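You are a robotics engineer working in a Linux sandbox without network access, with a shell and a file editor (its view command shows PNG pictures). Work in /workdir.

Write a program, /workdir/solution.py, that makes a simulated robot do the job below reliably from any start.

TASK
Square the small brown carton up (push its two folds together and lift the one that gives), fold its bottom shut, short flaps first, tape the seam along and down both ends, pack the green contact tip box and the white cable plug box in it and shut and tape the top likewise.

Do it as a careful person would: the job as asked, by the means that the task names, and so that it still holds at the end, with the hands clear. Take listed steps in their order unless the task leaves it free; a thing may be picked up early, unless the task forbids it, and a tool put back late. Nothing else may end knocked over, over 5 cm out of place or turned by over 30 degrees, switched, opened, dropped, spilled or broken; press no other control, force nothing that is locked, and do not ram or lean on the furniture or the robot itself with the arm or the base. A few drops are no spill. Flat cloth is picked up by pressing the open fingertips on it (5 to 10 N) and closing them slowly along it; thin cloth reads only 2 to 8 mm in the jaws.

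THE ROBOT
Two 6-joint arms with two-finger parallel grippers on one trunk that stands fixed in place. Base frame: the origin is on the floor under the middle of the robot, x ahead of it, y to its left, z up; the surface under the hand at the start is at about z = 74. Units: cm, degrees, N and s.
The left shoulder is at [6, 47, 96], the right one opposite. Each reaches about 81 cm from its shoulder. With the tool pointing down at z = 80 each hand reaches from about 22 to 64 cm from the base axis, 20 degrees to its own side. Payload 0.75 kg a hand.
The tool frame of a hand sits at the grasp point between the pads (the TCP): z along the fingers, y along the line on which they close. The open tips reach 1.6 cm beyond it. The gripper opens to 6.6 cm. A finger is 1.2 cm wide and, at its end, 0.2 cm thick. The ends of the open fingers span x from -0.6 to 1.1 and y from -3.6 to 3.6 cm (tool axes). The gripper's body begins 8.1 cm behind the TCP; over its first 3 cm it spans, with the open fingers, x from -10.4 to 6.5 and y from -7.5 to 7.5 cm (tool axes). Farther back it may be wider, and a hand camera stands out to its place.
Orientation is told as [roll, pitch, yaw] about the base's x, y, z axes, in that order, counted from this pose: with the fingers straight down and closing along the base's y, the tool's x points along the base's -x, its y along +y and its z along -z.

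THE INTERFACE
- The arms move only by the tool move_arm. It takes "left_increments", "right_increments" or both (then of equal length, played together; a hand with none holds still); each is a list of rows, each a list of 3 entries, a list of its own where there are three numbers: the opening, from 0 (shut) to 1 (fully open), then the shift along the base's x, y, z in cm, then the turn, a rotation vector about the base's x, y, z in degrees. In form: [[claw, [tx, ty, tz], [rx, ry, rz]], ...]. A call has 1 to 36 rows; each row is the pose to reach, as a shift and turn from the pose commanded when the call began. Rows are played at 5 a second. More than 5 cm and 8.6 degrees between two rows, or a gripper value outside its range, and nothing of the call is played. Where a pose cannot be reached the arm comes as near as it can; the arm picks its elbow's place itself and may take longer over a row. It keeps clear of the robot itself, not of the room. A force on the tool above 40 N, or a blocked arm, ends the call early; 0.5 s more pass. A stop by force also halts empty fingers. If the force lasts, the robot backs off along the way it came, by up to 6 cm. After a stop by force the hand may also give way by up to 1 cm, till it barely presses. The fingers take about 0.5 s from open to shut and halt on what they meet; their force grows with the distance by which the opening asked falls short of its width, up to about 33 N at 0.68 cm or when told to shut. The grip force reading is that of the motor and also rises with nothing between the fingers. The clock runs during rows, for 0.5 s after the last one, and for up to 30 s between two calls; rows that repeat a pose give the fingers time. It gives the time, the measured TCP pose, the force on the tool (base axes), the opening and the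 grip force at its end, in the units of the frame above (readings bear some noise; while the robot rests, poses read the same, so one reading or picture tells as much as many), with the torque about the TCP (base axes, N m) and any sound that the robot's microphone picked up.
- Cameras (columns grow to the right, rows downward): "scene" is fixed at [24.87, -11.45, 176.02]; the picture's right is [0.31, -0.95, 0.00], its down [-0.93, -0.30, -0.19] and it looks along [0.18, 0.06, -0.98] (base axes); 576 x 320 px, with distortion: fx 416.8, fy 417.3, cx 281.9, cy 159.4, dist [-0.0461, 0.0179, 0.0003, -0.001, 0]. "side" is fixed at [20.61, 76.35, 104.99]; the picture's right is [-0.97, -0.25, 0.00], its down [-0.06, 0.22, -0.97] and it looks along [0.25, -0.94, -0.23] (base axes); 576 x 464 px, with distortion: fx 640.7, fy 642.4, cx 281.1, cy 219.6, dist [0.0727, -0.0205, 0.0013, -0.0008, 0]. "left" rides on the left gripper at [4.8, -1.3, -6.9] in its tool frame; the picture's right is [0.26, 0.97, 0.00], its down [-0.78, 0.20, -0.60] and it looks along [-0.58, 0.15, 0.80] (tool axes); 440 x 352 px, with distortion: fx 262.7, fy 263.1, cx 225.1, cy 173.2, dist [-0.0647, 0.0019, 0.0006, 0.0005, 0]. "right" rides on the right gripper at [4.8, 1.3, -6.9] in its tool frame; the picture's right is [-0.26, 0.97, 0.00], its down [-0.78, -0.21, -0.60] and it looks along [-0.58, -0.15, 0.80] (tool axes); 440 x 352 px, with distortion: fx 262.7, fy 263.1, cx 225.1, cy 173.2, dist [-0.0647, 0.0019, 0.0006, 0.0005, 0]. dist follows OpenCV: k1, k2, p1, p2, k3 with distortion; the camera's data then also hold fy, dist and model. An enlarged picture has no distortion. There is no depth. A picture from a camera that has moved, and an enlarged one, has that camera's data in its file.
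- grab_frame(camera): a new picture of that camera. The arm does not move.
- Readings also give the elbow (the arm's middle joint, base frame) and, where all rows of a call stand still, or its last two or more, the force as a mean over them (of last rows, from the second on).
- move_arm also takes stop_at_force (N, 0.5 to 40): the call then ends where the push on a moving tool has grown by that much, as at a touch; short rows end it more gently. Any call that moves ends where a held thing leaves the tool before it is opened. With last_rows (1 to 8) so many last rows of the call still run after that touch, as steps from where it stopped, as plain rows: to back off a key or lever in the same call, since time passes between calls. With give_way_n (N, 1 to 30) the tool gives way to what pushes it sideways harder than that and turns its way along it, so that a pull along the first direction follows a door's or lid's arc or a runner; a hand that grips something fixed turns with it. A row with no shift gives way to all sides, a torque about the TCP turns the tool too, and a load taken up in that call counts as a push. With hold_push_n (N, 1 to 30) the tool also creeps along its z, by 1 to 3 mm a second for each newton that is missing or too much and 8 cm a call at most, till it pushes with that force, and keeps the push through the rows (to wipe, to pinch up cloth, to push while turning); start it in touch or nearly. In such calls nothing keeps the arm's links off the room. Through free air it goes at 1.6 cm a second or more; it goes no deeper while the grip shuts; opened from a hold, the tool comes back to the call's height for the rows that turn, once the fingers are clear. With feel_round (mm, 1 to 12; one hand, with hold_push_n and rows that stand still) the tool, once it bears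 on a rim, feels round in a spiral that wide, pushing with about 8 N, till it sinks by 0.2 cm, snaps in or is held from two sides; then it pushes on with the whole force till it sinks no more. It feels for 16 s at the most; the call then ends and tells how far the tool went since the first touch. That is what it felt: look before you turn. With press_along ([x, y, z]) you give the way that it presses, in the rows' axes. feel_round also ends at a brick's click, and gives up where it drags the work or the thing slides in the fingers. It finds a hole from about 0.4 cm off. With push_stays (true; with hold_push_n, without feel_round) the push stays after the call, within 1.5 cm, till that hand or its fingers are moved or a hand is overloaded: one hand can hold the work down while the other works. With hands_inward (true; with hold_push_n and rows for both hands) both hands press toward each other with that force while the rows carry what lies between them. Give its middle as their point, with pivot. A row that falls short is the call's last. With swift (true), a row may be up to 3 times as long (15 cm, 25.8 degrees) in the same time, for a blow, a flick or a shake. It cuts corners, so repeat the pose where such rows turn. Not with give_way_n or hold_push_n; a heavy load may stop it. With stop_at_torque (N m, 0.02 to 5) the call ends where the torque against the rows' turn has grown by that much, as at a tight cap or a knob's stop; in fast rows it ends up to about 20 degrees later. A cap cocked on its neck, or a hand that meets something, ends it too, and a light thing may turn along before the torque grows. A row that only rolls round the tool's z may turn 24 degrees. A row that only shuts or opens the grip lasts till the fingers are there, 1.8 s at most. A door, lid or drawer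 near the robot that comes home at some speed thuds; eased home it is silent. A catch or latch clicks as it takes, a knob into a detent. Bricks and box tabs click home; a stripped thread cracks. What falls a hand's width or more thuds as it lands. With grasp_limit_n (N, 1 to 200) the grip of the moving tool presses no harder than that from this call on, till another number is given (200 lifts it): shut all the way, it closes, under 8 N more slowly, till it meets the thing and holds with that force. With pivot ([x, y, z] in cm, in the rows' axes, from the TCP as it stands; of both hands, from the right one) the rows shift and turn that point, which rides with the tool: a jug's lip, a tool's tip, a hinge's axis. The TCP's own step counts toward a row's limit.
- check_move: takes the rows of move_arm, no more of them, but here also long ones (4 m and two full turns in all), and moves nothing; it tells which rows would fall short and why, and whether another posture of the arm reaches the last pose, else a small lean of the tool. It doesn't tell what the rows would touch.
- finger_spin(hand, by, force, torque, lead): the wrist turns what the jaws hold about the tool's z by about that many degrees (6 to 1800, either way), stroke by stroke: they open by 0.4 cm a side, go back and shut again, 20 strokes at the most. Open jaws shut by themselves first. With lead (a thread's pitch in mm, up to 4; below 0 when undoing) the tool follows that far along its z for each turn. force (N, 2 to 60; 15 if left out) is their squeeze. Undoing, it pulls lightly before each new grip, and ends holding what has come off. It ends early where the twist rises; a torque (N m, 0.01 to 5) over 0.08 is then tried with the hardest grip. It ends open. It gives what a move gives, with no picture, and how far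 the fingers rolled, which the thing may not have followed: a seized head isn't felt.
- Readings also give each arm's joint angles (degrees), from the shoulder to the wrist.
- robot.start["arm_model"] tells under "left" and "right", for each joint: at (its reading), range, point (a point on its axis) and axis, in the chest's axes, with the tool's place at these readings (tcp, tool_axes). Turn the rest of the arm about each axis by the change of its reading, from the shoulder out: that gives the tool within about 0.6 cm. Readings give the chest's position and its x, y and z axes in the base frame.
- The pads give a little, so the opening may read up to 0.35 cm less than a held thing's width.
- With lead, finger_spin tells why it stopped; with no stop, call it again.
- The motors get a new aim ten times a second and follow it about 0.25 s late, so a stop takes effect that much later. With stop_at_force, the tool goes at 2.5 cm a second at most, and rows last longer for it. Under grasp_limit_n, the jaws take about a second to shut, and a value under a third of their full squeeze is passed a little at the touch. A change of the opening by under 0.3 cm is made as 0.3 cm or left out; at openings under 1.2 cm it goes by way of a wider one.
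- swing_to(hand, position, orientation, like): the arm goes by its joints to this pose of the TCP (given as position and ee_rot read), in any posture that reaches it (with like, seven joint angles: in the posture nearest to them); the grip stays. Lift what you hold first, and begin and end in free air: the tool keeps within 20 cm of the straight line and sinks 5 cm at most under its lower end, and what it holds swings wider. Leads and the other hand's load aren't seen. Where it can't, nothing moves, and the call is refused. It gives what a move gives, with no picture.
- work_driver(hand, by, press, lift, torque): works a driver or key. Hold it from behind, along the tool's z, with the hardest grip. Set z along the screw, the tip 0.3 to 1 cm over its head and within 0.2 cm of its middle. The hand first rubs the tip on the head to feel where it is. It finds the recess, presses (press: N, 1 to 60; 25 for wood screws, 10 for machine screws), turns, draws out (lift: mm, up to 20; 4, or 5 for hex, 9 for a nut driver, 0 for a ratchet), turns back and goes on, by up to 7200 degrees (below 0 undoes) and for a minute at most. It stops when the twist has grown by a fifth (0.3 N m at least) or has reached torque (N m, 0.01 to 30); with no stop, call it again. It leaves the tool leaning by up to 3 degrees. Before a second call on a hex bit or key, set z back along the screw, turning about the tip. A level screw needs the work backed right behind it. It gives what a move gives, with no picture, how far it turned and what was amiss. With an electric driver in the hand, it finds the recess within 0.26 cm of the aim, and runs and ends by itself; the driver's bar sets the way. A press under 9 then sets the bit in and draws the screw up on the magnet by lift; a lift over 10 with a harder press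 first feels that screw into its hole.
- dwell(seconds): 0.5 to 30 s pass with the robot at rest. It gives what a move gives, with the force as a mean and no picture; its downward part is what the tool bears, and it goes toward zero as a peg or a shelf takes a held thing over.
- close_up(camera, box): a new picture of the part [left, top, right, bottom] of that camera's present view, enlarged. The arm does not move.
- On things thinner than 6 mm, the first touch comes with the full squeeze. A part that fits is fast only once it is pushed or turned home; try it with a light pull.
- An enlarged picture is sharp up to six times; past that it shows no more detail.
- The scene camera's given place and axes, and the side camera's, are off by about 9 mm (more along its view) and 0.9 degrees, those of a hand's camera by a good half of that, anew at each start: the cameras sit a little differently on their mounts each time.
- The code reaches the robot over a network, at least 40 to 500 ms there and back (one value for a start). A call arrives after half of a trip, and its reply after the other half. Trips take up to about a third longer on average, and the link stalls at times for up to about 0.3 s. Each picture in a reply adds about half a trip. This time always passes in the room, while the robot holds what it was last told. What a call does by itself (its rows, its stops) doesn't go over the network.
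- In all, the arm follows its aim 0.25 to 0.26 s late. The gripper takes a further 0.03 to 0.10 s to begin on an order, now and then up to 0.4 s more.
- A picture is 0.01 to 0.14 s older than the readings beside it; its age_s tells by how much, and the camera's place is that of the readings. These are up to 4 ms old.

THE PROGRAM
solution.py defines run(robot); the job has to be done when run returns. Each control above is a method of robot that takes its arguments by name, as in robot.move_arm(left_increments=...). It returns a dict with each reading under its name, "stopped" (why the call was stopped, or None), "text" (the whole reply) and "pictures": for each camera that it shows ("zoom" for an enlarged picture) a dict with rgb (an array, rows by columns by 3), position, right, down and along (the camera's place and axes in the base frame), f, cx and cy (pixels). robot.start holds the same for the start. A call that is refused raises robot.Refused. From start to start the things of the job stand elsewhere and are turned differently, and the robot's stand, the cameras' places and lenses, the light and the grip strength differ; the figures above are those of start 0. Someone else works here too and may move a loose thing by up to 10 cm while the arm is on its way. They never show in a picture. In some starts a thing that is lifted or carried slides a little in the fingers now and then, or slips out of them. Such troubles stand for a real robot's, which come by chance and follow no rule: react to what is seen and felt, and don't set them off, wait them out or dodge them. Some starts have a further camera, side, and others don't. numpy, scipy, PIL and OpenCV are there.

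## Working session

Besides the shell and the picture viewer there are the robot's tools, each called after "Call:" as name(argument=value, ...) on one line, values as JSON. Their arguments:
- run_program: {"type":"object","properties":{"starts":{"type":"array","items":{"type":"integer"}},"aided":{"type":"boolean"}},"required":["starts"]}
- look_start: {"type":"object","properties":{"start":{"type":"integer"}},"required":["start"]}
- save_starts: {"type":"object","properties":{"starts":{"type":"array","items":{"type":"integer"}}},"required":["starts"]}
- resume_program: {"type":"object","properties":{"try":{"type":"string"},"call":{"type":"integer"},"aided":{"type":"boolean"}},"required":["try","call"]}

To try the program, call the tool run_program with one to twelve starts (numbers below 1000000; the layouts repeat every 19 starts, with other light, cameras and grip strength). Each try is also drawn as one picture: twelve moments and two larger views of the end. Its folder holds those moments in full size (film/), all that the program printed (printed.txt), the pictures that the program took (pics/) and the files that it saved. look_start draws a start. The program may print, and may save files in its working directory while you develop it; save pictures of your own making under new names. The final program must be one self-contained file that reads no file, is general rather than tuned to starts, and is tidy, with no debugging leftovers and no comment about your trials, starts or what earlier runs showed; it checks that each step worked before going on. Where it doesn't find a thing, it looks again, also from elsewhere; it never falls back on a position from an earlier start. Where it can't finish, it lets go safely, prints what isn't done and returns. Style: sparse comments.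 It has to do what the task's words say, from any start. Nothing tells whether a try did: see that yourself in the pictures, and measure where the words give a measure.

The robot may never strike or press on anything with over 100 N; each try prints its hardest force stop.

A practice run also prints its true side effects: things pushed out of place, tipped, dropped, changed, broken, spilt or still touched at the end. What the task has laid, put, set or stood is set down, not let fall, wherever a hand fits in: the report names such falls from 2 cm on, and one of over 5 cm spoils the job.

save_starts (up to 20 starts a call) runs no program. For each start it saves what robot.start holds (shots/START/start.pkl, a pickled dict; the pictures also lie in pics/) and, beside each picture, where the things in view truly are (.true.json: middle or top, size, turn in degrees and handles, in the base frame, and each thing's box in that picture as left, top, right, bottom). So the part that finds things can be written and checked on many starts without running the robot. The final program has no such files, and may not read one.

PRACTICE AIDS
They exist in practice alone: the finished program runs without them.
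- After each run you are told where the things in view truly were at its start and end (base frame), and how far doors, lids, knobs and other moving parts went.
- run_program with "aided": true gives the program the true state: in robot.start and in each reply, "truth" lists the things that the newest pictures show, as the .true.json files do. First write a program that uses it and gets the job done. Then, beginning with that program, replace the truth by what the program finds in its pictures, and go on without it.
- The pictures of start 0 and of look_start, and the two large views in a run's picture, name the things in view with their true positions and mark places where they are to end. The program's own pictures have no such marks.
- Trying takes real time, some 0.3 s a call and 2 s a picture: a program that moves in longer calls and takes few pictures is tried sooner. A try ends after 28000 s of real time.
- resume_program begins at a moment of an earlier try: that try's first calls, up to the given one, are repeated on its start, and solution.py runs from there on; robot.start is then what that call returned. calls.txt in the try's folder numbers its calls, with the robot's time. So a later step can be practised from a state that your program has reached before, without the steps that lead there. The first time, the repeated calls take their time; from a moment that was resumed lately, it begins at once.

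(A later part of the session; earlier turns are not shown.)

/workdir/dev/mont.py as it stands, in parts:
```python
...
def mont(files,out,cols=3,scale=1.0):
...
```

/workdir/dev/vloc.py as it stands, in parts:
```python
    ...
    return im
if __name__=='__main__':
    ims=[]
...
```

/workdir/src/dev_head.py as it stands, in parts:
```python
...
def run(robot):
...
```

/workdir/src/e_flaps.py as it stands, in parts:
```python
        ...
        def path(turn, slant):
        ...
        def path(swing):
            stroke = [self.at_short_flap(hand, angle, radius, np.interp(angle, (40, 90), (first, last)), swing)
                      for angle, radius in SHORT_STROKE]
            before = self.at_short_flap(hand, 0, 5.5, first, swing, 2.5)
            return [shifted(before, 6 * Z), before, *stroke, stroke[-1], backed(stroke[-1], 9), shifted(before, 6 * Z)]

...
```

```bash
cd /workdir && cat src/e_flaps.py; cat dev/s.sh; cat dev/g.sh; sed -n 1,200p src/dev_head.py | head -170
```

```text
    def tip_over(self):
        """Pinch the upper bottom flap and with it turn the carton bottom up, onto the work place."""
        hand = self.right

        def path(turn, slant):
            yaw, poses = self.places[FLAT][2], []
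            start, end = on_table(self.places[FLAT], 8.85), on_table(self.work_place, 18)
            for done in np.linspace(0, 1, 13):
                tilt, over = min(135 * done, 90), max(done - 0.25, 0) / 0.75
                M = rot(Z, yaw + 90 + (self.work_place[2] - yaw + turn) * over) @ rot(Y, tilt)
                middle = start + (end - start) * vec(over, over, min(tilt / 30, 1))
                poses.append(Pose(middle + M @ vec(-12.2, 0, 8.7), M @ aim(slant, 90, -90)))
            before = Pose(backed(poses[0], 5.4 / cos(slant)).p + 1.5 * Z, aim(yaw + 90 + slant, 72, -90), OPEN)
            return [before, *poses, shifted(poses[-1], -4.6 * Z)]

        self.rest(self.left)
        *carry, down = self.pinch(hand, lambda: (path(turn, slant) for turn in (-180, 0) for slant in (25, 15, 35, 45)))
        hand.take(FLAT, 1.1, 10 * Z)
        self.places[UPTURNED], self.floor = vec(*self.work_place, *UNFOLDED), 104
        self.arms.move({hand: carry})
        probe(f"carried {hand.width}", True)
        self.arms.move({hand: [down] * 2}, 0.8)
        hand.free()
        self.unpinch(hand, 4)

    def into_opening(self, carton):
        """Colours seen from overhead between the upright flaps, and the area of a pixel on the carton's floor."""
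        place = self.places[carton]
        view = self.eyes.place(self.eyes.shoot_round(carton.at(place)))
        opening = block((-11, 11), (-7.5, 7.5), (UPTURNED.size[2] + 8.5 * (carton is UPTURNED),)) @ rot(Z, place[2]).T
        return view.colours, view.fill([opening + on_table(place)]), view.scale(on_table(place, 4)) ** -2

    def stands_open(self, carton):
        """Whether the carton is found standing so, with the shade of its inside to be seen from overhead."""
        if carton in self.places and self.carton is not carton:
            with suppress(Trouble):
                self.rest(self.left, self.right)
                self.look(carton)
                colours, opening, _ = self.into_opening(carton)
                log("  open", np.median(colours.light[opening]))
                if np.median(colours.light[opening]) < 170:
                    self.carton = carton
        return self.carton is carton

    def stand_up(self):
        if not self.stands_open(UPTURNED):
            self.square_up()
            self.tip_over()
        if not self.stands_open(UPTURNED):
            raise Trouble("the carton does not stand bottom up")

    # ------------------------------------------------------------ folding the flaps

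    def on_rim(self, along, across, up):
        """A point told from the middle of the carton's opening: to the right, away and up."""
        place = self.places[self.carton]
        return on_table(place, self.carton.size[2] + up) + rot(Z, place[2]) @ vec(along + across * sin(place[3]), across, 0)

    def toward(self, azimuth, lean, roll=0):
        return aim(self.places[self.carton][2] + azimuth, lean, roll)

    def pinch(self, hand, plan):
        """Take a flap between the fingers; plan() gives paths from before it. Returns the rest of the one chosen."""
        before, grip, *rest = self.approach(self.carton, lambda: {hand: hand.choose(plan())})[hand]
        self.arms.move({hand: [before, grip]}, 1.5)
        self.arms.settle(hand)
        if np.linalg.norm(hand.at.p - grip.p) > 1.5 or not 0.1 < self.arms.grip(hand, 0) < 0.6:
            raise Trouble("the fingers missed the flap")
        probe(f"pinched {hand.width}", True)
        hand.busy = True
        return rest

    def unpinch(self, hand, opening):
        self.arms.grip(hand, opening)
        self.arms.move({hand: backed(hand.goal, 6.5)})
        hand.free()

    def is_at(self, target):
        return (np.abs(self.places[self.carton][:3] - target) < vec(1.2, 1.5, 3)).all()

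    def bring(self, hand, target):
        """Slide the carton to a place by the flap that the hand holds."""
        for _ in range(3):
            self.look(self.carton)
            if self.is_at(target):
                return
            self.arms.move({hand: [self.carried(self.carton, hand.goal, target)] * 2}, 1.2, 3)
            self.places[self.carton][:3] = target

    def twist_short_flap(self):
        """Paths that grip the left short flap from above and twist it inward."""
        yaw, skew = self.places[self.carton][2:4]
        for lean in (25, 35, 15):
            turns = [rot(Z, yaw - skew * (1 - angle / 60)) @ rot(Y, angle) for angle in (0, 25, 40, 55)]
            poses = [Pose(self.on_rim(-12.15, 0, 0) + turn @ vec(0, 1.5, 6.8), turn @ aim(90, lean)) for turn in turns]
            yield [backed(poses[0], 6.5, OPEN)] + poses

    def brace(self):
        """An open sleeve shears at any push, unless a short flap leans in between the long ones."""
        twists = self.pinch(self.right, self.twist_short_flap)
        self.arms.move({self.right: twists + twists[-1:]}, turn=4)
        probe("twisted", True)
        self.folded, self.places[self.carton][LEFT] = BRACED, 24
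        self.arms.move({self.right: twists[::-1]}, turn=4)
        self.unpinch(self.right, 3)
        probe("braced", True)

    def at_short_flap(self, hand, angle, radius, across, swing, off=0.0):
        """Shut fingertips on the short flap at the hand's own end; leaning so, the gripper passes the long flaps' ends."""
        R = self.toward(90 + 90 * hand.side - swing, 48)
        along, up = 12.15 - radius * sin(angle) + (0.2 + off) * cos(angle), radius * cos(angle) + (0.2 + off) * sin(angle)
        corner = vec(np.interp(angle, (30, 50), (-0.6, 1.1)), 0, TIP)
        return Pose(self.on_rim(hand.side * along, across, up) - R @ corner, R, 0)

    def short_stroke(self, hand, first, last):
        def path(swing):
            stroke = [self.at_short_flap(hand, angle, radius, np.interp(angle, (40, 90), (first, last)), swing)
                      for angle, radius in SHORT_STROKE]
            before = self.at_short_flap(hand, 0, 5.5, first, swing, 2.5)
            return [shifted(before, 6 * Z), before, *stroke, stroke[-1], backed(stroke[-1], 9), shifted(before, 6 * Z)]

        return hand.choose(map(path, (12, 20, 5)))

    def crease_short_flap(self, hand, path):
        """Bend it as far in as it goes; it springs back to a little above level."""
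        self.arms.move({hand: path[1]})
        self.arms.settle(hand, within=0.4)
        self.arms.move({hand: path[2:-2]}, 1.2)
        probe(F(), True)
        reached = hand.at.p[2] < hand.goal.p[2] + 2.5
        self.arms.move({hand: path[-2:]})
        probe(F(), True)
        if not reached:
            raise Trouble("a short flap does not fold")
        self.places[self.carton][LEFT if hand is self.left else RIGHT] = 62

    def crease_left_flap(self):
        left, right = self.left, self.right
        paths = self.approach(self.carton, lambda: {
            left: self.short_stroke(left, -2.5, -2.5),
            right: right.choose([self.at_short_flap(right, 0, up, -2.5, swing, off) for up, off in ((11, 4), (1, 2.5), (1, 0))]
                                for swing in (12, 20, 30))})
        self.arms.move({right: paths[right][1:]}, 1.5)
        self.crease_short_flap(left, paths[left])
        self.folded = LEFT_IN
        self.arms.move({right: paths[right][1::-1]})
        self.find(self.carton)

    def about_crease(self, side, pose, angle):
        """A pose turned inward about the crease of the far (1) or near (-1) long flap."""
        crease, turn = self.on_rim(0, 8.65 * side, 0), rot(heading(self.places[self.carton][2]), side * angle)
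        return Pose(crease + turn @ (pose.p - crease), turn @ pose.R)

    def pinch_long_flap(self, side, angle, target):
        """The left hand takes a long flap at about this angle, in a way that lets it twist it and slide the carton."""
        def paths():
            for lean in (75, 85):
                grip = Pose(self.on_rim(-9.5, 8.65 * side, 6), self.toward(0, lean))
                twists = [self.about_crease(side, grip, bent) for bent in (angle, 40, 80, 40)]
                moved = [self.carried(self.carton, pose, target) for pose in twists]
                yield [backed(twists[0], 6.5, OPEN), *([twists[0], *moved] if side > 0 else [*twists, *moved[:1:-1]])]

        self.pinch(self.left, paths)

    def twist(self, side, grip, *angles):
        self.arms.move({self.left: [shifted(self.about_crease(side, grip, angle), -Z) for angle in angles]}, turn=4)
        probe("twisted", True)

    def over_short_flaps(self, along, up):
        """Tilted so, the open right hand has a fingertip on the left short flap and a finger's back on the right one."""
        R = rot(heading(self.places[self.carton][2] + 90), 31) @ self.toward(90, 20)
        return Pose(self.on_rim(along, 1.2, up) - R @ vec(0.25, 3.5 * np.sign(R[2, 1]), TIP), R, OPEN)

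    def onto_long_flap(self, side):
        """The right fingertips come down on a long flap so squarely that they also hold the carton in place."""
        across = heading(self.places[self.carton][2] + 90)
        return self.right.choose([by_tip(self.on_rim(6, 3.5 * side, up), rot(across, tilt) @ self.toward(90, lean), 0)
                                  for up in (11, 5, 0.3)] for tilt, lean in ((15, 0), (15, 8), (25, 8), (35, 8)))

    def check_level(self, hand):
        if abs(hand.at.p[2] - hand.goal.p[2]) > 1.5:
            raise Trouble("a long flap does not lie level under the fingers")

    def take_over(self, side, grip, path):
        """The right hand takes a long flap from the left one, so flat that pressing it does not shove the carton."""
        right = self.right
        self.twist(side, grip, 55, 72, 72)
        self.folded = max(self.folded, FAR_IN)
        self.places[self.carton][[FAR if side > 0 else NEAR, LEFT, RIGHT]] = 90
        self.arms.move({right: path[:2]})
        for up in (3, 2.2, 1.6):
            self.arms.press({right: shifted(path[2], up * Z)}, {right: (-3 * Z, TIP * Z)}, 1.0)
            probe("taken" + F(), True)
            if right.at.p[2] > right.goal.p[2] + 0.1:
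                break
        right.busy = True
        self.unpinch(self.left, 1.8)
        self.arms.bear_down(right, path[2], 19)
        probe("pressed" + F(), True)
        self.check_level(right)

    def trap_short_flaps(self, grip, onward):
        """The far flap only passes over the short ones while both are held level."""
        right = self.right
        path = self.short_stroke(right, 6, 3.5)
        self.arms.travel({right: path}, self.floor)
        self.crease_short_flap(right, path)
        clear, *down = (self.over_short_flaps(*step) for step in ((-6.2, 13), (-6.2, 5), (-5.8, 2), (-5.5, -1.2)))
        self.arms.travel({right: [clear, *down, clear, *onward]}, self.floor)
        self.arms.move({right: down[0]})
        self.arms.move({right: down[1:]}, 1.2)
        probe("both" + F(), True)
        self.twist(1, grip, 25, 45, 45)
        self.arms.move({right: [down[1], clear, onward[0]]}, 1.8)

    def crease_long_flaps(self):
        """Bend the far flap in, then the near one while the right hand holds the carton down by the far one."""
        left, right = self.left, self.right
        bent = 40 * (self.folded == FAR_IN)
        self.pinch_long_flap(1, bent, self.work_place)
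        self.bring(left, self.work_place)
        grip, onto = self.about_crease(1, left.goal, -bent), self.onto_long_flap(1)
        if self.folded == FAR_IN:
            self.arms.travel({right: onto}, self.floor)
        else:
            self.trap_short_flaps(grip, onto)
        self.take_over(1, grip, onto)

        self.pinch_long_flap(-1, 0, self.tape_place)
        grip = left.goal
        self.twist(-1, grip, 25, 40, 60, 80, 80, 60)
        self.folded, self.places[self.carton][[FAR, NEAR]] = NEAR_IN, 40
        self.arms.move({right: [shifted(onto[2], 1.6 * Z), *onto[1::-1]], left: self.about_crease(-1, grip, 40)}, 1.5)
        right.free()
        self.rest(right)

    def fold_long_flaps(self):
        """The right hand takes the near flap over; the left folds the far one and ends up holding both."""
        left, right = self.left, self.right
        onto = self.onto_long_flap(-1)
        self.arms.travel({right: onto}, self.floor)
        self.take_over(-1, self.about_crease(-1, left.goal, -40), onto)
        path = self.approach(self.carton, lambda: {left: left.choose(
            [by_corner(self.on_rim(-3, across - OPEN / 2, up), self.toward(0, lean), OPEN) for across, up in LONG_STROKE]
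            for lean in (45, 35, 52))})[left]
        self.arms.move({left: path[1:]}, 1.0, push={left: (-2 * Z, TIP * Z)})
        self.arms.bear_down(left, path[-1], 16)
        probe("down" + F(), True)
        left.busy = True
        self.arms.move({right: onto[1::-1]})
        right.free()
        probe("shut" + F(), True)
        self.places[self.carton][FAR] = 90
        self.check_level(left)

    def shut_flaps(self):
        """Fold all four flaps, going on from where they have been got to. The left hand stays on them."""
        self.places[self.carton][[FAR, NEAR]] = 40 * (self.folded >= vec(FAR_IN, NEAR_IN))
        self.look(self.carton)
        if self.folded == SLACK:
            self.brace()
        if self.folded == BRACED:
            self.crease_left_flap()
        if self.folded < NEAR_IN:
            self.crease_long_flaps()
        else:
            self.pinch_long_flap(-1, 40, self.tape_place)
        self.bring(self.left, self.tape_place)
        self.fold_long_flaps()
#!/bin/bash
# s.sh run [n] : last marks and failure of each start of a run
cd /workdir; for d in $(ls -d runs/${1}_*/ | sort -V); do echo "== $d $(grep ^MARK $d/log.txt | tail -1)"; grep -v "^MARK" $d/log.txt | tail -${2:-3} | cut -c1-${W:-200}; done
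#!/bin/bash
# g.sh RUN/start pattern : compact roller log
cd /workdir; grep "roller\|>> .*heard\|tilt\|hold\|RETRY\|  tape " runs/${1/\//_start}/log.txt | python3 -c "
import sys,re
out=[]
for l in sys.stdin:
    l=re.sub(r'np.float64|array|[()]','',l); l=re.sub(r'(\d\.\d)\d+',r'\1',l); l=re.sub(r' +',' ',l).strip(); l=re.sub(r' c \[.*','',l).replace('[ ','[').replace(', ',',')
    out.append(l)
h=''
for l in out:
    if l.startswith('>>'): h+=' '+l.split('heard:')[1]; continue
    if re.search(r'''$2''',l): print(l,h)
    h=''
"
# ---- dev
import json, pickle, base64, time, traceback, zlib
np.set_printoptions(precision=2, suppress=True, linewidth=200)
CAP=1250
MOCK=globals().get('MOCK',False)
def log(*a):
    open('log.txt','a').write(' '.join(f'{x:.2f}' if isinstance(x,(float,np.floating)) else str(x) for x in a)+'\n')
class Spy:
    "counts calls, logs odd replies"
    def __init__(s,robot,n=0): s.r=robot; s.n=n; s.cap=n+CAP; s.start=robot.start; s.Refused=robot.Refused; s.truth=robot.start.get('truth'); s.last={}
    def __getattr__(s,name):
        if name.startswith('__'): raise AttributeError(name)
        def f(**kw):
            try: r=getattr(s.r,name)(**kw)
            except s.r.Refused as e:
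                log('  refused',name,str(e)[:200]); s.n+=1; raise
            s.n+=1
            if s.n>s.cap: raise RuntimeError('too many calls')
            if r.get('truth'): s.truth=r['truth']
            if name in('move_arm','swing_to','dwell'):
                s.last=r
                extra=[l for l in r['text'].split('\n') if l and not l.startswith(('clock','left_','right_','chest','left joints','right joints','stops so far'))]
                if extra and not MOCK: log('  >>',s.n,' | '.join(extra)[:200])
            return r
        return f
def things(t):
    if isinstance(t,dict): t=t.get('things',t)
    return {x['name'].replace('small brown carton','c').replace(' bottom flap','B').replace(' top flap','T').replace(' wall','W').replace('c ','').strip():x for x in t or []}
def tell(t,skip=('bus bar','shirt','cloth','leaflet','box','gun','rag','towel','inside')):
    T=things(t); W=[T[n]['now'] if n!='backW' else 180-T[n]['now'] for n in ('leftW','rightW','backW') if n in T]
    return (f'W{W[0]:.1f} ' if W else '')+' '.join(f"{n}:{x['now']:.0f}" if 'now' in x else f"{n}:{x.get('centre',x.get('top'))} y{x.get('yaw')} t{x.get('tilt')}" for n,x in sorted(T.items()) if not any(k in n for k in skip) and abs(x.get('now',2))>1.5 and n[-1]!='W')
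JOB=None
def errs(h): return f"{h.name[0]}{h.at.p-h.goal.p}"
def probe(tag,pic=False,cam='scene'):
    r=JOB.arms.robot
    if pic: r.grab_frame(camera=cam)
    log('  ',r.n,tag,errs(JOB.left),errs(JOB.right),tell(r.truth) if pic else '')
_travel=Arms.travel
def _travel2(self,paths,*a,**k):
    _travel(self,paths,*a,**k)
    for h in paths:
        d=np.abs(h.q-h.motors-h.offsets).max()
        if d>8: log('  !! posture',self.robot.n,h.name,h.q,h.motors)
Arms.travel=_travel2
_cal=Eyes.calibrate
def _cal2(self,shots,places):
    pickle.dump({'shots':[(s[0],{k:v for k,v in s[1].__dict__.items() if k!='colours'},s[2]) for s in shots],'places':list(places.values())},open('cal.pkl','wb'))
    ok=_cal(self,shots,places); log('  cal',ok,len(shots),self.arms.left.offsets,self.arms.right.offsets); return ok
Eyes.calibrate=_cal2
TN={'flat carton':'c','carton':'c','tape gun':'red tape gun'}
_loc=Eyes.locate
def true_place(thing,truth):
    T=things(truth); t=T.get(TN.get(thing.name,thing.name))
    if not t or 'centre' not in t: return None
    c=vec(*t['centre'])
    if thing is GUN: c=c+rot(Z,t['yaw'])@vec(3.45,1.07,0)
    if isinstance(thing,Carton):
        W=[T[n]['now'] if n!='backW' else 180-T[n]['now'] for n in ('leftW','rightW','backW') if n in T] or [90]
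        c=c+8.68*heading(t['yaw']+(W[0] if thing is UPTURNED else -90))
    return vec(c[0],c[1],t['yaw'])
def _loc2(self,thing,guess,views,*a,**k):
    p=_loc(self,thing,guess,views,*a,**k); t=true_place(thing,self.arms.robot.truth); e=''
    if t is not None and p is not None: e=np.r_[p[:2]-t[:2],wrap(p[2]-t[2],180)].round(1)
    if not MOCK and (isinstance(thing,Carton) or thing is GUN or p is None):
        pickle.dump((thing.name,thing.size[2],guess,[{k:v for k,v in w.__dict__.items() if k!='colours'} for w in views],self.arms.robot.truth),open(f'loc_{self.arms.robot.n}.pkl','wb'))
    log('  see',self.arms.robot.n,thing.name[:5],len(views),p.round(1) if p is not None else f'None near {guess.round()}',e); return p
Eyes.locate=_loc2
NAMED={n:v for n,v in globals().items() if isinstance(v,Thing)}
class _P(pickle.Pickler):
    def persistent_id(s,o):
        if isinstance(o,Thing): return ('T',next(n for n,v in NAMED.items() if v is o),None)
        if isinstance(o,Pose): return ('P',pickle.dumps(tuple(o)),None)
class _U(pickle.Unpickler):
    def persistent_load(s,i): return NAMED[i[1]] if i[0]=='T' else Pose(*pickle.loads(i[1]))
def dump(job):
    import io
    o=job.eyes.overhead[1]; o={k:(v[:1,:1] if k=='rgb' else v) for k,v in o.__dict__.items() if k!='colours'}
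    d={k:v for k,v in job.__dict__.items() if k not in('arms','eyes','left','right')}
    f=io.BytesIO(); _P(f).dump(([h.__dict__ for h in (job.left,job.right)],(job.eyes.corrections,job.eyes.calibrated),o,d,job.arms.robot.n,job.arms.rips,[b.size for b in BOXES])); return zlib.compress(f.getvalue())
def undump(b):
    import io
    return _U(io.BytesIO(zlib.decompress(b))).load()
def restore(robot,b):
    hs,cor,o,d,n,rips,sizes=undump(b); job=Job.__new__(Job); job.__dict__.update(d)
    for bx,s in zip(BOXES,sizes): bx.__init__(bx.name,bx.colour,*s)
    A=job.arms=Arms.__new__(Arms); A.robot=Spy(robot,n); A.rips=rips
    for x in hs:
        h=Hand.__new__(Hand); h.__dict__.update(x); setattr(A,h.name,h); setattr(job,h.name,h)
    E=job.eyes=Eyes.__new__(Eyes); E.arms=A; E.corrections,E.calibrated=cor; v=View.__new__(View); v.__dict__.update(o); E.overhead=('scene',v,None); return job
def mark(name):
    JOB.arms.robot.dwell(seconds=0.5)
    open(f'state_{name}.bin','wb').write(dump(JOB)); log('MARK',name,JOB.arms.robot.n)
def pick(robot):
    S=robot.start
    if 'arm_model' in S and S.get('clock',0)==0: return next((p for p in PLANS if not p[1]),PLANS[0])
    def far(p):
        hs,_,o,*_=undump(base64.b64decode(p[1]))
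        if 'left_joint angles' in S: return sum(np.abs(np.delete(S[h['name']+'_joint angles'],2)-h['motors']).sum() for h in hs)
        c=vec(*next(iter(S['pictures'].values()))['position']); return min(np.linalg.norm(c-o['position']),*(np.linalg.norm(c-h['reading'][0]) for h in hs))
    return min((p for p in PLANS if p[1]),key=far)
def run(robot):
    global JOB,STATE
    STEPS,STATE=pick(robot)
    JOB=restore(robot,base64.b64decode(STATE)) if STATE else Job(Spy(robot))
    try:
        for i,s in enumerate(STEPS):
            eval(s if "(" in s else f"attempt({s})",globals(),{n:getattr(JOB,n) for n in dir(JOB)})
            mark(''.join(c for c in s if c.isalnum() or c=='_')+('T' if JOB.carton is UPRIGHT and s not in('pack','turn_upright') else ''))
            if s=='survey': log('  lay',JOB.edge,JOB.flat_place,JOB.work_place,JOB.pack_place)
    except Exception as e: log('FAILED',traceback.format_exc()[-500:] if not isinstance(e,Trouble) else str(e)+' @ '+'>'.join(f.name for f in traceback.extract_tb(e.__traceback__)[2:]))
if MOCK:
    def _sq(self):
        if self.places[FLAT][3]<80: self.break_open(); self.bend_over()
    Job.square_up=_sq
    def _cb(self):
        for b in BOXES*2: self.places[b]=self.rooms_for(b)[0]
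        for i,b in ((6,GREEN_BOX),(7,WHITE_BOX)): w=self.arms.robot.r.world; w[i]=(b.at(self.places[b])[0],w[i][1])
    Job.mock_clear=_cb
    def _sg(self): self.gun_hold=held(11,0,0); return True
    Job.see_hold=_sg
    Job.tape_shows=lambda self,*a:np.array([True])
    Job.check_level=lambda self,*a:None
    def _so(self,c):
        if c in self.places: self.carton=c; self.rest(self.left,self.right)
        return self.carton is c
    Job.stands_open=_so
    _PK=set(); _pb=Job.pack_box
    def _pb2(self,b,t): _pb(self,b,t); _PK.add(b)
    Job.pack_box=_pb2; Job.is_packed=lambda self,b: b in _PK
    _call=Arms.call
    def _call2(self,c,**k): self.rips+=1; return _call(self,c,**k)
    Arms.call=_call2
    _gl=Job.glance
    Job.glance=lambda self,thing,*h: _gl(self,thing,*h) if thing in BOXES and not STATE else True
    _se=Job.search; Job.search_sleeve=lambda self: self.places[FLAT]
    Job.search=lambda self,thing: self.places[thing] if thing in self.places and (STATE or thing is not FLAT and thing not in BOXES) else _se(self,thing)
def F():
    r=JOB.arms.robot.last or JOB.arms.robot.start; return f" F l{vec(*r['left_ft_force']).round()} r{vec(*r['right_ft_force']).round()}"
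def rec(tag=''):
    r=JOB.arms.robot.last
    for h in (JOB.left,JOB.right):
        q=h.solve(h.command,h.motors)
        if q is not None: open('dq.txt','a').write(json.dumps([h.name,str(tag),(q-h.motors).tolist(),h.motors.tolist(),list(r[h.name+'_ft_force']),list(r[h.name+'_moment']),h.lag.tolist()])+'\n')
def gshow(tag,cam='scene'):
    r=JOB.arms.robot; h=JOB.right; F_=F(); r.grab_frame(camera=cam); T=things(r.truth); g=T.get('red tape gun')
    if MOCK or not g or 'centre' not in g: log('  ',r.n,tag,errs(h),F_); return
    C=vec(*g['centre']); H=vec(*g['handles'][0]); G=h.at.R@GUN_HOLD.R.T; d=vec(9.35,1.65,0.1)
    def f(x):
        M=Rotation.from_rotvec(x).as_matrix()@G; e=[*((M@d-(C-H))/0.06),(np.degrees(np.arccos(M[2,2]))-g['tilt'])/0.4,*(G.T@x/vec(.02,.2,.2))]
        e.append(np.hypot(M[0,0],M[1,0])*wrap(bearing(M[:,0])-g['yaw'])/0.4); return e
    x=least_squares(f,np.zeros(3)).x; M=Rotation.from_rotvec(x).as_matrix()@G; P=H+M@vec(23.15,-3.3,0)
    c=true_place(JOB.carton,r.truth) if 'c' in T else JOB.places[JOB.carton]
    if JOB.carton is UPRIGHT: pass
    yaw=c[2]+180*round((JOB.places[JOB.carton][2]-c[2])/180)
    log('  ',r.n,tag,'roller',((P-on_table(c,JOB.carton.size[2]))@rot(Z,yaw)).round(1),'dev',(G.T@np.degrees(x)).round(),'e',(h.at.p-h.goal.p).round(1),'w',h.width,'c',c.round(1))
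def cshow(tag):
    r=JOB.arms.robot; f=F(); r.grab_frame(camera='scene'); T=things(r.truth); c=T.get('c',{})
    log('  ',r.n,tag,errs(JOB.left),errs(JOB.right),f,c.get('centre'),c.get('yaw'),c.get('tilt'))
```

```bash
cd /workdir && for s in 1 5 8 12 18 16; do echo "=== $s"; grep -n "RETRY\|MARK\|hold\|  tape \|FAILED\|stopped" runs/097_start$s/log.txt | cut -c1-190 | awk '!seen[substr($0,index($0,":"))]++' | head -24; done
```

```text
=== 1
6:MARK survey 45
13:  RETRY the left hand cannot reach its work attempt>clear_boxes>pick_box>approach><lambda>>choose
25:MARK clear_boxes 98
61:  >> 203 stopped in row 3 (right hand): the held thing left the tool; the commanded pose is now the measured one
81:MARK square_up 253
88:MARK stand_up 275
124:MARK shut_flaps 389
130:  hold [11.26 -0.45 -0.09] [0.31 0.94 0.19] 0.70
179:  tape [0.43 0.44 0.43 0.45 0.46 0.46 0.46 0.47 0.44 0.46 0.45]
180:  tape [0.49 0.5  0.53]
181:  tape [0.33 0.33 0.34 0.34 0.35 0.35 0.34 0.35 0.35 0.34 0.33]
182:  tape [0.41 0.39 0.41]
183:  tape [-0.   -0.   -0.   -0.   -0.   -0.   -0.   -0.   -0.    0.    0.13]
184:MARK tape 491
199:MARK turn_upright 541
224:MARK pack 595
255:MARK shut_flapsT 696
261:  hold [11.53 -1.9  -0.07] [0.2  0.41 0.06] 0.80
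311:  tape [0.42 0.44 0.44 0.45 0.45 0.46 0.45 0.47 0.47 0.45 0.45]
312:  tape [0.5  0.49 0.49]
313:  tape [0.26 0.28 0.28 0.3  0.32 0.33 0.33 0.33 0.34 0.33 0.31]
314:  tape [0.42 0.43 0.43]
315:  tape [0.18 0.19 0.18 0.18 0.17 0.17 0.16 0.14 0.13 0.14 0.19]
316:MARK tapeT 798
=== 5
6:MARK survey 45
14:MARK clear_boxes 71
39:  >> 139 stopped in row 4 (right hand): the held thing left the tool; the commanded pose is now the measured one
66:MARK square_up 206
73:MARK stand_up 227
109:MARK shut_flaps 340
115:  hold [3.39 0.33 0.37] [0.19 0.31 0.12] 0.48
116:  hold [ 4.76  0.43 -0.11] [0.4  0.44 0.35] 0.50
117:  hold [ 4.3   1.33 -0.15] [0.16 0.24 0.06] 0.57
169:  tape [0.2  0.21 0.25 0.27 0.3  0.33 0.35 0.37 0.38 0.4  0.41]
170:  tape [0.51 0.48 0.5 ]
171:  tape [0.31 0.31 0.33 0.33 0.36 0.35 0.34 0.33 0.33 0.33 0.3 ]
172:  tape [0.37 0.38 0.42]
173:  tape [0.   0.   0.   0.1  0.1  0.16 0.2  0.24 0.28 0.29 0.33]
174:MARK tape 451
189:MARK turn_upright 499
204:  >> 532 stopped in row 5 (left hand): the held thing left the tool; the commanded pose is now the measured one
205:  RETRY a thing slipped out of the fingers attempt>pack>pack_box>pick_box>move>play
222:MARK pack 569
254:MARK shut_flapsT 671
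260:  hold [ 7.71 -1.16  0.48] [0.18 0.37 0.16] 0.59
310:  tape [0.19 0.21 0.24 0.27 0.3  0.32 0.34 0.36 0.38 0.4  0.41]
311:  tape [0.5  0.52 0.48]
312:  tape [0.33 0.34 0.35 0.34 0.34 0.34 0.33 0.34 0.35 0.33 0.33]
=== 8
6:MARK survey 45
18:MARK clear_boxes 82
40:  >> 144 stopped in row 3 (right hand): the held thing left the tool; the commanded pose is now the measured one
41:  >> 145 stopped in row 1 (right hand): the held thing left the tool; the commanded pose is now the measured one
44:  >> 151 stopped in row 3 (right hand): the held thing left the tool; the commanded pose is now the measured one
61:MARK square_up 194
68:MARK stand_up 214
104:MARK shut_flaps 328
110:  hold [ 9.27 -0.47 -0.98] [0.22 0.96 0.28] 0.88
167:  >> 435 stopped in row 35 (right hand): the held thing left the tool; the commanded pose is now the measured one
168:  RETRY a thing slipped out of the fingers return_gun>put_gun_back>_travel2>travel>move>play
174:  tape [0.11 0.16 0.2  0.26 0.33 0.35 0.34 0.35 0.37 0.4  0.39]
175:  tape [0.   0.52 0.53]
182:  hold [11.77 -0.23 -0.64] [0.23 0.86 0.24] 0.81
236:  tape [0.09 0.16 0.22 0.26 0.32 0.33 0.34 0.34 0.37 0.4  0.38]
237:  tape [0.54 0.52 0.53]
238:  tape [0.23 0.21 0.23 0.24 0.25 0.25 0.25 0.25 0.24 0.25 0.24]
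239:  tape [ 0.44  0.43 -0.  ]
246:  hold [ 9.22 -0.24 -0.58] [0.22 0.96 0.27] 0.81
305:  tape [0.08 0.15 0.2  0.25 0.31 0.33 0.35 0.33 0.37 0.4  0.4 ]
306:  tape [0.   0.53]
313:  hold [14.86  0.97 -0.98] [0.25 0.9  0.27] 0.68
365:  tape [0.05 0.12 0.18 0.21 0.28 0.33 0.33 0.34 0.36 0.39 0.38]
366:  tape [0.54 0.54]
=== 12
6:MARK survey 44
14:MARK clear_boxes 71
38:  >> 136 stopped in row 4 (right hand): the held thing left the tool; the commanded pose is now the measured one
44:MARK square_up 148
56:MARK stand_up 177
92:MARK shut_flaps 289
98:  hold [ 8.03 -1.52  0.1 ] [0.17 0.29 0.07] 0.60
156:  tape [0.33 0.35 0.37 0.38 0.41 0.4  0.42 0.42 0.43 0.44 0.45]
157:  tape [ 0.55  0.54 -0.  ]
164:  hold [ 4.31 -0.73 -4.72] [0.16 0.23 0.07] 0.76
165:  hold [ 4.   -0.62 -4.48] [0.16 0.2  0.1 ] 0.61
166:  hold [ 4.17 -0.07 -4.14] [0.22 0.93 0.16] 0.48
167:  hold [ 2.56 -1.42 -1.66] [0.8  0.61 0.97] 0.67
168:  RETRY the tape gun does not sit well in the hand tape>lay_tape>bring_gun
169:  >> 438 stopped in row 33 (right hand): the held thing left the tool; the commanded pose is now the measured one
170:  RETRY a thing slipped out of the fingers return_gun>put_gun_back>_travel2>travel>move>play
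179:  RETRY cannot find the tape gun return_gun>find>search
197:  RETRY the right hand cannot reach its work return_gun>take_gun>approach><lambda>>choose
214:  RETRY the tape gun is not back in its place attempt>tape>return_gun
461:FAILED the tape gun is not back in its place @ attempt>tape>return_gun
=== 18
6:MARK survey 45
11:MARK clear_boxes 60
33:  >> 120 stopped in row 3 (right hand): the held thing left the tool; the commanded pose is now the measured one
38:  >> 130 stopped in row 3 (right hand): the held thing left the tool; the commanded pose is now the measured one
53:MARK square_up 171
60:MARK stand_up 191
96:MARK shut_flaps 301
102:  hold [11.23 -0.3  -0.22] [0.3  0.9  0.19] 0.74
149:  >> 383 stopped in row 6 (right hand): the held thing left the tool; the commanded pose is now the measured one
150:  RETRY a thing slipped out of the fingers return_gun>put_gun_back>_travel2>travel>move>play
154:  RETRY cannot find the tape gun return_gun>find>search
171:  RETRY the tape gun is not back in its place attempt>tape>return_gun
296:FAILED the tape gun is not back in its place @ attempt>tape>return_gun
=== 16
6:MARK survey 45
21:MARK clear_boxes 88
42:  >> 146 stopped in row 3 (right hand): the held thing left the tool; the commanded pose is now the measured one
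62:MARK square_up 196
69:MARK stand_up 216
106:MARK shut_flaps 333
108:  RETRY the right hand cannot reach its work tape>take_gun>approach><lambda>>choose
120:  RETRY the seam is not taped all along attempt>tape
152:  RETRY the robot refused a move (1.0015151515151517 is not a number from 0 to 1) attempt>tape>shut_flaps>pinch_long_flap>pinch>approach>_travel2>travel>move>play>call
167:FAILED the robot refused a move (1.0015151515151517 is not a number from 0 to 1) @ attempt>tape>shut_flaps>pinch_long_flap>pinch>approach>_travel2>travel>move>play>call
```

```bash
cd /workdir && sed -n 140,160p runs/097_start18/log.txt | cut -c1-200; echo; sed -n 150,182p runs/097_start12/log.txt | cut -c1-200; echo; sed -n 158,176p runs/097_start8/log.txt | cut -c1-200; cat dev/pic.py; ls runs/097_start18 | head -50 | tr '\n' ' '
```

```text
   368 (-14.3, -0.2) roller [-14.6  -0.3   0.1] dev [ 0. 11.  0.] e [-0.2  0.1  0.3] w 2.20 c [ 38.4 -16.  131. ]
  >> 369 heard: rip
   370 ((-13.5, -0.3), 0, array([0., 0., 0.])) roller [-13.9  -0.1  -1.2] dev [ 0. 11. -2.] e [ 0.1 -0.2 -0.4] w 2.23 c [ 38.5 -16.1 132. ]
  >> 371 heard: rip
   372 ((-13.5, -2.4), np.float64(0.2), array([0. , 0. , 0.3])) roller [-13.8   0.   -2.3] dev [-0. 10. -2.] e [ 0.2 -0.2  0.4] w 2.23 c [ 38.5 -16.1 132. ]
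  >> 373 heard: rip
   374 ((-13.5, -4.4), np.float64(0.3), array([-0., -0., -0.])) roller [-13.8   0.   -4.7] dev [ 0. 11. -3.] e [ 0.2 -0.1  0.6] w 2.23 c [ 38.5 -16.1 132. ]
  >> 375 heard: snap
   376 (-19, 5) roller [-19.3   0.3   4.6] dev [-0. 12. -1.] e [-0.2  0.  -0. ] w 2.20 c [ 38.5 -16.1 132. ]
  >> 383 stopped in row 6 (right hand): the held thing left the tool; the commanded pose is now the measured one
  RETRY a thing slipped out of the fingers return_gun>put_gun_back>_travel2>travel>move>play
  see 388 tape  2 None near [ 47. -29.  54.] 
  see 393 tape  2 None near [ 65. -11.  60.] 
  see 398 tape  2 None near [ 47.  -6. -48.] 
  RETRY cannot find the tape gun return_gun>find>search
  see 401 tape  2 None near [ 47. -29.  54.] 
  see 406 tape  2 None near [ 65. -11.  60.] 
  see 411 tape  2 None near [ 47.  -6. -48.] 
  RETRY cannot find the tape gun return_gun>find>search
  see 414 tape  2 None near [ 47. -29.  54.] 
  see 419 tape  2 None near [ 65. -11.  60.] 

   384 ((-13.5, -4.4), np.float64(1.8), array([0.2, 0.2, 0.1])) roller [-14.   -1.8  -7.8] dev [ 11.   0. -14.] e [ 0.  -0.3 -0.2] w 2.67 c [ 38.6 -15.9 -47.7   1.2  90.   90.   90.   90. ]
   386 ((-13.5, -4.4), np.float64(2.0), array([0.2, 0.2, 0.3])) roller [-14.   -1.8  -7.8] dev [ 11.   0. -14.] e [-0.1 -0.2 -0.4] w 2.68 c [ 38.6 -15.9 -47.7   1.2  90.   90.   90.   90. ]
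  >> 387 heard: snap
   388 (-19, 5) roller [-20.1   0.1   5. ] dev [ 2. 10. -6.] e [-0.  -0.   0.2] w 2.30 c [ 38.6 -15.9 -47.7   1.2  90.   90.   90.   90. ]
  see 405 tape  2 [ 49.6 -67.9 -20.9] [0.4 0.5 0.1]
  see 407 carto 1 [ 38.9 -15.7 -47.6   1.1  90.   90.   90.   90. ] [0.2 0.2 0.4]
  tape [0.33 0.35 0.37 0.38 0.41 0.4  0.42 0.42 0.43 0.44 0.45]
  tape [ 0.55  0.54 -0.  ]
  see 414 tape  1 [ 49.5 -67.8 -21.1] [ 0.3  0.5 -0.1]
   417 gun l[-0.38 -0.21 -0.12] r[ 0.02 -0.04 -0.17] W89.0 c:[45.2, -10.2, 87.6] y132.0 t90
  see 419 carto 1 [ 38.9 -15.7 -47.6   1.2  90.   90.   90.   90. ] [0.2 0.2 0.4]
   425 anchor F l[ 2. -2. 22.] r[-2.  0.  4.] l[-0.02 -0.21 -0.46] r[ 0.38 -0.03 -0.14] W89.0 backB:90 c:[45.2, -10.2, 87.6] y132.0 t90 frontB:90 leftB:90 rightB:90
  see 426 carto 1 [ 38.9 -15.7 -47.6   1.1  90.   90.   90.   90. ] [0.2 0.2 0.4]
  tilt [ 0. 65.] 23.23
  hold [ 4.31 -0.73 -4.72] [0.16 0.23 0.07] 0.76
  hold [ 4.   -0.62 -4.48] [0.16 0.2  0.1 ] 0.61
  hold [ 4.17 -0.07 -4.14] [0.22 0.93 0.16] 0.48
  hold [ 2.56 -1.42 -1.66] [0.8  0.61 0.97] 0.67
  RETRY the tape gun does not sit well in the hand tape>lay_tape>bring_gun
  >> 438 stopped in row 33 (right hand): the held thing left the tool; the commanded pose is now the measured one
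  RETRY a thing slipped out of the fingers return_gun>put_gun_back>_travel2>travel>move>play
  see 442 tape  2 None near [ 55. -66. -24.] 
  see 443 tape  2 None near [ 39.  27. -60.] 
  see 446 tape  2 None near [ 54. -64. -24.] 
  see 447 tape  2 None near [ 80. -72.  -6.] 
  see 450 tape  2 None near [ 63.  -6. -42.] 
  see 453 tape  2 None near [ 65. -69.  36.] 
  see 454 tape  2 None near [ 79. -67.  -6.] 
  see 457 tape  2 None near [ 47.  -7. -48.] 
  RETRY cannot find the tape gun return_gun>find>search
  see 460 tape  2 None near [ 55. -66. -24.] 
  see 461 tape  2 None near [ 40.  27. -60.] 
  see 464 tape  2 None near [ 53. -64. -24.] 

   416 ((-13.5, -2.4), np.float64(0.7), array([-0.1, -0. ,  0.3])) roller [-13.7  -0.3  -3.9] dev [ 4.  9. -8.] e [ 0.2 -0.1  0.6] w 2.37 c [ 38.9 -15.7 132. ]
  >> 417 heard: rip
   418 ((-13.5, -2.4), np.float64(0.9), array([-0.1, -0.1, -0.1])) roller [-13.8  -0.3  -4.7] dev [ 4.  8. -8.] e [0.1 0.  0.2] w 2.38 c [ 38.9 -15.7 132. ]
   420 ((-13.5, -4.4), np.float64(0.7), array([-0.2, -0.2,  0. ])) roller [-13.8  -0.6  -6.1] dev [ 4.  8. -8.] e [ 0.1 -0.   0.6] w 2.38 c [ 38.9 -15.7 132. ]
   422 ((-13.5, -4.4), np.float64(0.9), array([-0.1, -0.1, -0.3])) roller [-13.8  -0.4  -6.9] dev [ 4.  8. -9.] e [ 0.1 -0.   0.3] w 2.38 c [ 38.9 -15.7 132. ]
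   424 ((-13.5, -4.4), np.float64(1.2), array([-0.1, -0.1, -0.1])) roller [-13.8  -0.6  -7.2] dev [ 4.  8. -8.] e [-0.1  0.1 -0.1] w 2.38 c [ 39.  -15.7 132. ]
   426 ((-13.5, -4.4), np.float64(1.4), array([-0.1, -0.1,  0.2])) roller [-13.8  -0.8  -7.1] dev [ 5.  7. -9.] e [-0.2  0.1 -0. ] w 2.44 c [ 39.  -15.7 132. ]
  >> 427 heard: snap
   428 (-19, 5) roller [-20.9  -0.1   4.2] dev [ 1.  9. -6.] e [-0.   0.3  0. ] w 2.28 c [ 39.  -15.7 132. ]
  >> 435 stopped in row 35 (right hand): the held thing left the tool; the commanded pose is now the measured one
  RETRY a thing slipped out of the fingers return_gun>put_gun_back>_travel2>travel>move>play
  see 440 tape  2 [ 53.1 -55.   51.1] [-0.9 -0.7 -0.9]
  see 442 tape  1 [ 53.1 -55.2  51.1] [-1.  -0.9 -0.9]
   447 gun l[-0.13 -0.07 -0.16] r[-0.06  0.04  0.04] W89.3 c:[45.5, -10.0, 87.6] y132.0 t90 leftB:90
  see 458 tape  2 [ 49.3 -56.9   7.2] [-0.9 -0.7 -1.8]
  see 460 carto 1 [ 38.7 -16.  -48.7   0.8  90.   90.   90.   90. ] [-0.3 -0.3 -0.7]
  tape [0.11 0.16 0.2  0.26 0.33 0.35 0.34 0.35 0.37 0.4  0.39]
  tape [0.   0.52 0.53]
  see 467 tape  1 [ 49.1 -57.1   7.8] [-1.1 -0.9 -1.2]
#!/usr/bin/env python3
"""pic.py RUN_START n... : montage of pictures taken by the calls numbered n (as in the log); C=cols S=scale"""
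import sys,os,re,glob
sys.path.insert(0,'/workdir/dev'); from mont import mont
d='/workdir/runs/'+sys.argv[1].replace('/','_start')
calls=[l for l in open(d+'/calls.txt')]
pics=sorted((f for f in glob.glob(d+'/pics/*.png') if not os.path.basename(f).startswith('000')),key=lambda f:int(os.path.basename(f).split('_')[0]))
shots=[int(l.split()[0].rstrip(':')) for l in calls if 'grab_frame' in l or 'close_up' in l]
if os.environ.get('V'): print(len(pics),len(shots),calls[:3])
files=[pics[min(range(len(shots)),key=lambda i:abs(shots[i]-int(n)))] for n in sys.argv[2:]]
mont(files,'/workdir/m1.png',int(os.environ.get('C',3)),float(os.environ.get('S',.7)))
cal.pkl calls.txt film film.png gun_314.pkl loc_189.pkl loc_192.pkl loc_195.pkl loc_208.pkl loc_219.pkl loc_224.pkl loc_228.pkl loc_230.pkl loc_258.pkl loc_261.pkl loc_271.pkl loc_273.pkl loc_292.pkl loc_304.pkl loc_306.pkl loc_311.pkl loc_350.pkl loc_388.pkl loc_393.pkl loc_398.pkl loc_401.pkl loc_406.pkl loc_411.pkl loc_414.pkl loc_419.pkl loc_42.pkl loc_424.pkl loc_427.pkl loc_432.pkl loc_437.pkl loc_440.pkl loc_445.pkl loc_450.pkl loc_457.pkl loc_462.pkl loc_467.pkl loc_470.pkl loc_475.pkl loc_480.pkl loc_483.pkl loc_488.pkl loc_493.pkl loc_496.pkl loc_501.pkl loc_506.pkl 
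```

```bash
cd /workdir && python3 - <<'E'
import sys,glob,os
sys.path.insert(0,'dev'); from mont import mont
def pic(run,n):
    d='runs/'+run.replace('/','_start')
    calls=[l for l in open(d+'/calls.txt')]
    pics=sorted((f for f in glob.glob(d+'/pics/*.png') if not os.path.basename(f).startswith('000')),key=lambda f:int(os.path.basename(f).split('_')[0]))
    shots=[int(l.split()[0].rstrip(':')) for l in calls if 'grab_frame' in l or 'close_up' in l]
    return pics[min(range(len(shots)),key=lambda i:abs(shots[i]-int(n)))]
mont([pic('097/18',387),pic('097/18',388),pic('097/12',441),pic('097/12',442),pic('097/12',445),pic('097/8',439)],'m1.png',3,.8)
E
sed -n 376,390p runs/097_start18/calls.txt | cut -c1-200; sed -n 432,440p runs/097_start12/calls.txt | cut -c1-200
```

```text
376 577.2 s grab_frame
377 579.1 s move_arm
378 585.7 s move_arm
379 587.0 s swing_to
380 591.9 s move_arm
381 599.7 s move_arm
382 601.5 s move_arm
383 603.6 s move_arm
384 607.2 s move_arm
385 608.1 s swing_to
386 608.9 s swing_to
387 609.0 s grab_frame
388 609.9 s close_up
389 612.8 s move_arm
390 612.9 s grab_frame
432 809.4 s close_up
433 811.3 s move_arm
434 811.6 s close_up
435 814.0 s move_arm
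436 814.3 s close_up
437 820.3 s move_arm
438 828.0 s move_arm
439 835.9 s move_arm
440 836.9 s swing_to
```

View /workdir/m1.png

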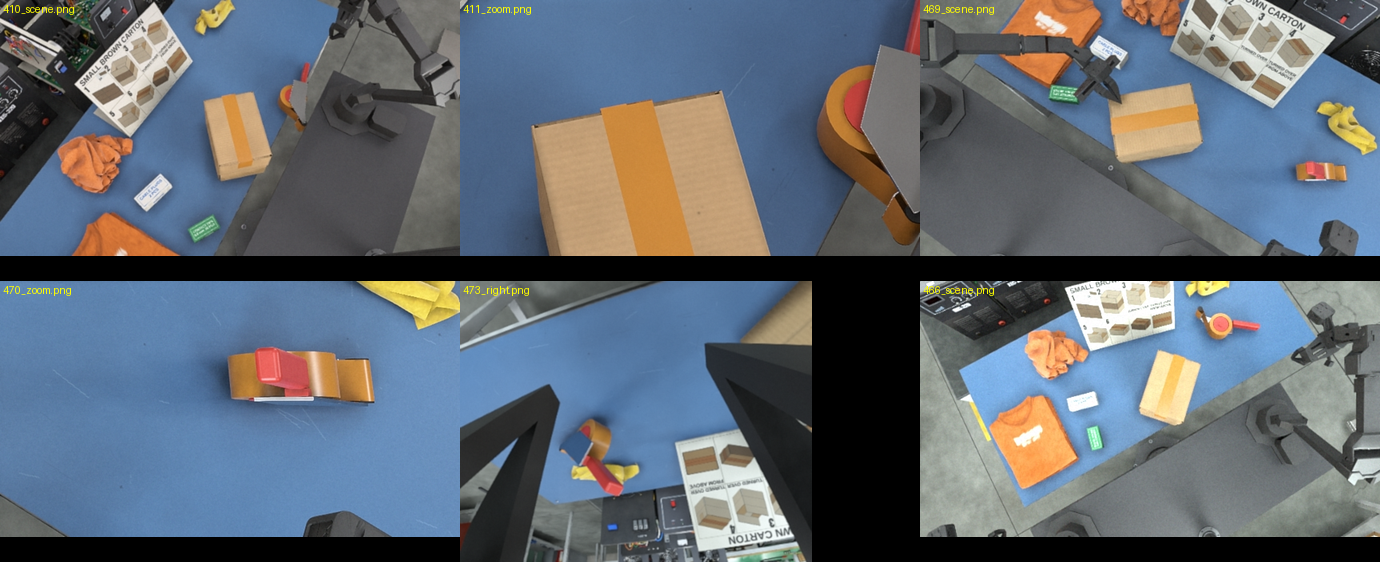

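```bash
cd /workdir && grep -n "slipped" runs/09[0-9]_*/log.txt | cut -c1-200; echo; grep -c "  tilt" runs/09[4-7]_*/log.txt | tr '\n' ' ' | sed 's/runs\///g; s/\/log.txt//g'; echo; grep -h "  hold" runs/09[5-7]_*/log.txt | awk '{print}' | cut -c1-60 | sort | uniq | wc -l; grep -n "left the tool" runs/09[5-7]_*/log.txt | wc -l
```

```text
runs/092_start4/log.txt:95:FAILED a thing slipped out of the fingers @ lay_tape>look_at_gun>_travel2>travel>move>play
runs/093_start4/log.txt:7:FAILED a thing slipped out of the fingers @ xshow>_travel2>travel>move>play
runs/094_start4/log.txt:7:slipped 0.00
runs/096_start2/log.txt:370:  RETRY a thing slipped out of the fingers return_gun>put_gun_back>_travel2>travel>move>play
runs/096_start2/log.txt:635:  RETRY a thing slipped out of the fingers return_gun>put_gun_back>_travel2>travel>move>play
runs/096_start4/log.txt:171:  RETRY a thing slipped out of the fingers return_gun>put_gun_back>_travel2>travel>move>play
runs/096_start5/log.txt:251:  RETRY a thing slipped out of the fingers tape>lay_tape>bring_gun>_travel2>travel>move>play
runs/096_start5/log.txt:356:  RETRY a thing slipped out of the fingers return_gun>put_gun_back>_travel2>travel>move>play
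runs/096_start6/log.txt:546:  RETRY a thing slipped out of the fingers tape>lay_tape>bring_gun>_travel2>travel>move>play
runs/097_start12/log.txt:170:  RETRY a thing slipped out of the fingers return_gun>put_gun_back>_travel2>travel>move>play
runs/097_start18/log.txt:150:  RETRY a thing slipped out of the fingers return_gun>put_gun_back>_travel2>travel>move>play
runs/097_start5/log.txt:205:  RETRY a thing slipped out of the fingers attempt>pack>pack_box>pick_box>move>play
runs/097_start8/log.txt:168:  RETRY a thing slipped out of the fingers return_gun>put_gun_back>_travel2>travel>move>play

094_start4:0 095_start1:12 095_start11:0 095_start13:0 095_start2:0 095_start3:4 095_start4:12 095_start5:0 095_start7:13 096_start0:4 096_start11:0 096_start13:69 096_start2:41 096_start3:0 096_start4:4 096_start5:15 096_start6:33 096_start7:6 096_start9:0 097_start1:4 097_start10:4 097_start12:3 097_start14:6 097_start15:2 097_start16:0 097_start17:6 097_start18:2 097_start3:0 097_start5:4 097_start8:16 097_start9:4 
228
46
```

```bash
cd /workdir && cat > dev/pics.py <<'E'
#!/usr/bin/env python3
"""pics.py RUN/s:n ... : montage by call numbers from several tries; C=cols S=scale"""
import sys,glob,os
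sys.path.insert(0,'/workdir/dev'); from mont import mont
def pic(run,n):
    d='/workdir/runs/'+run.replace('/','_start')
    calls=[l for l in open(d+'/calls.txt')]
    pics=sorted((f for f in glob.glob(d+'/pics/*.png') if not os.path.basename(f).startswith('000')),key=lambda f:int(os.path.basename(f).split('_')[0]))
    shots=[int(l.split()[0].rstrip(':')) for l in calls if 'grab_frame' in l or 'close_up' in l]
    shots=shots[len(shots)-len(pics):] if len(shots)>len(pics) else shots
    return pics[min(range(len(shots)),key=lambda i:abs(shots[i]-int(n)))]
if __name__=='__main__':
    mont([pic(*a.split(':')) for a in sys.argv[1:]],'/workdir/m1.png',int(os.environ.get('C',3)),float(os.environ.get('S',.7)))
E
chmod +x dev/pics.py; sed -n 459,468p runs/097_start8/calls.txt; sed -n 406,414p runs/097_start12/calls.txt; grep -n -B3 "0.44  0.43 -0." runs/097_start8/log.txt | cut -c1-100; sed -n 240,241p runs/097_start8/log.txt | cut -c1-50
```

```text
459 765.1 s move_arm
460 765.3 s close_up
461 765.6 s close_up
462 772.8 s move_arm
463 773.0 s grab_frame
464 780.2 s move_arm
465 788.1 s move_arm
466 790.8 s move_arm
467 791.0 s grab_frame
468 792.2 s move_arm
406 745.8 s move_arm
407 746.0 s close_up
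408 746.5 s close_up
409 753.9 s move_arm
410 754.2 s grab_frame
411 761.5 s move_arm
412 769.6 s move_arm
413 773.0 s move_arm
414 773.3 s grab_frame
236-  tape [0.09 0.16 0.22 0.26 0.32 0.33 0.34 0.34 0.37 0.4  0.38]
237-  tape [0.54 0.52 0.53]
238-  tape [0.23 0.21 0.23 0.24 0.25 0.25 0.25 0.25 0.24 0.25 0.24]
239:  tape [ 0.44  0.43 -0.  ]
  see 583 tape  1 [ 49.2 -57.5   7.2] [-1.2 -0.9 -
   586 gun l[-0.38 -0.19 -0.05] r[ 0.01  0.07 -0.0
```

```bash
cd /workdir && sed -n 570,583p runs/097_start8/calls.txt | grep grab; C=3 S=1 dev/pics.py 097/8:461 097/8:463 097/8:579 097/12:408 097/12:410 097/8:575
```

```text
570 937.7 s grab_frame
576 947.8 s grab_frame
579 959.9 s grab_frame
583 975.3 s grab_frame
```

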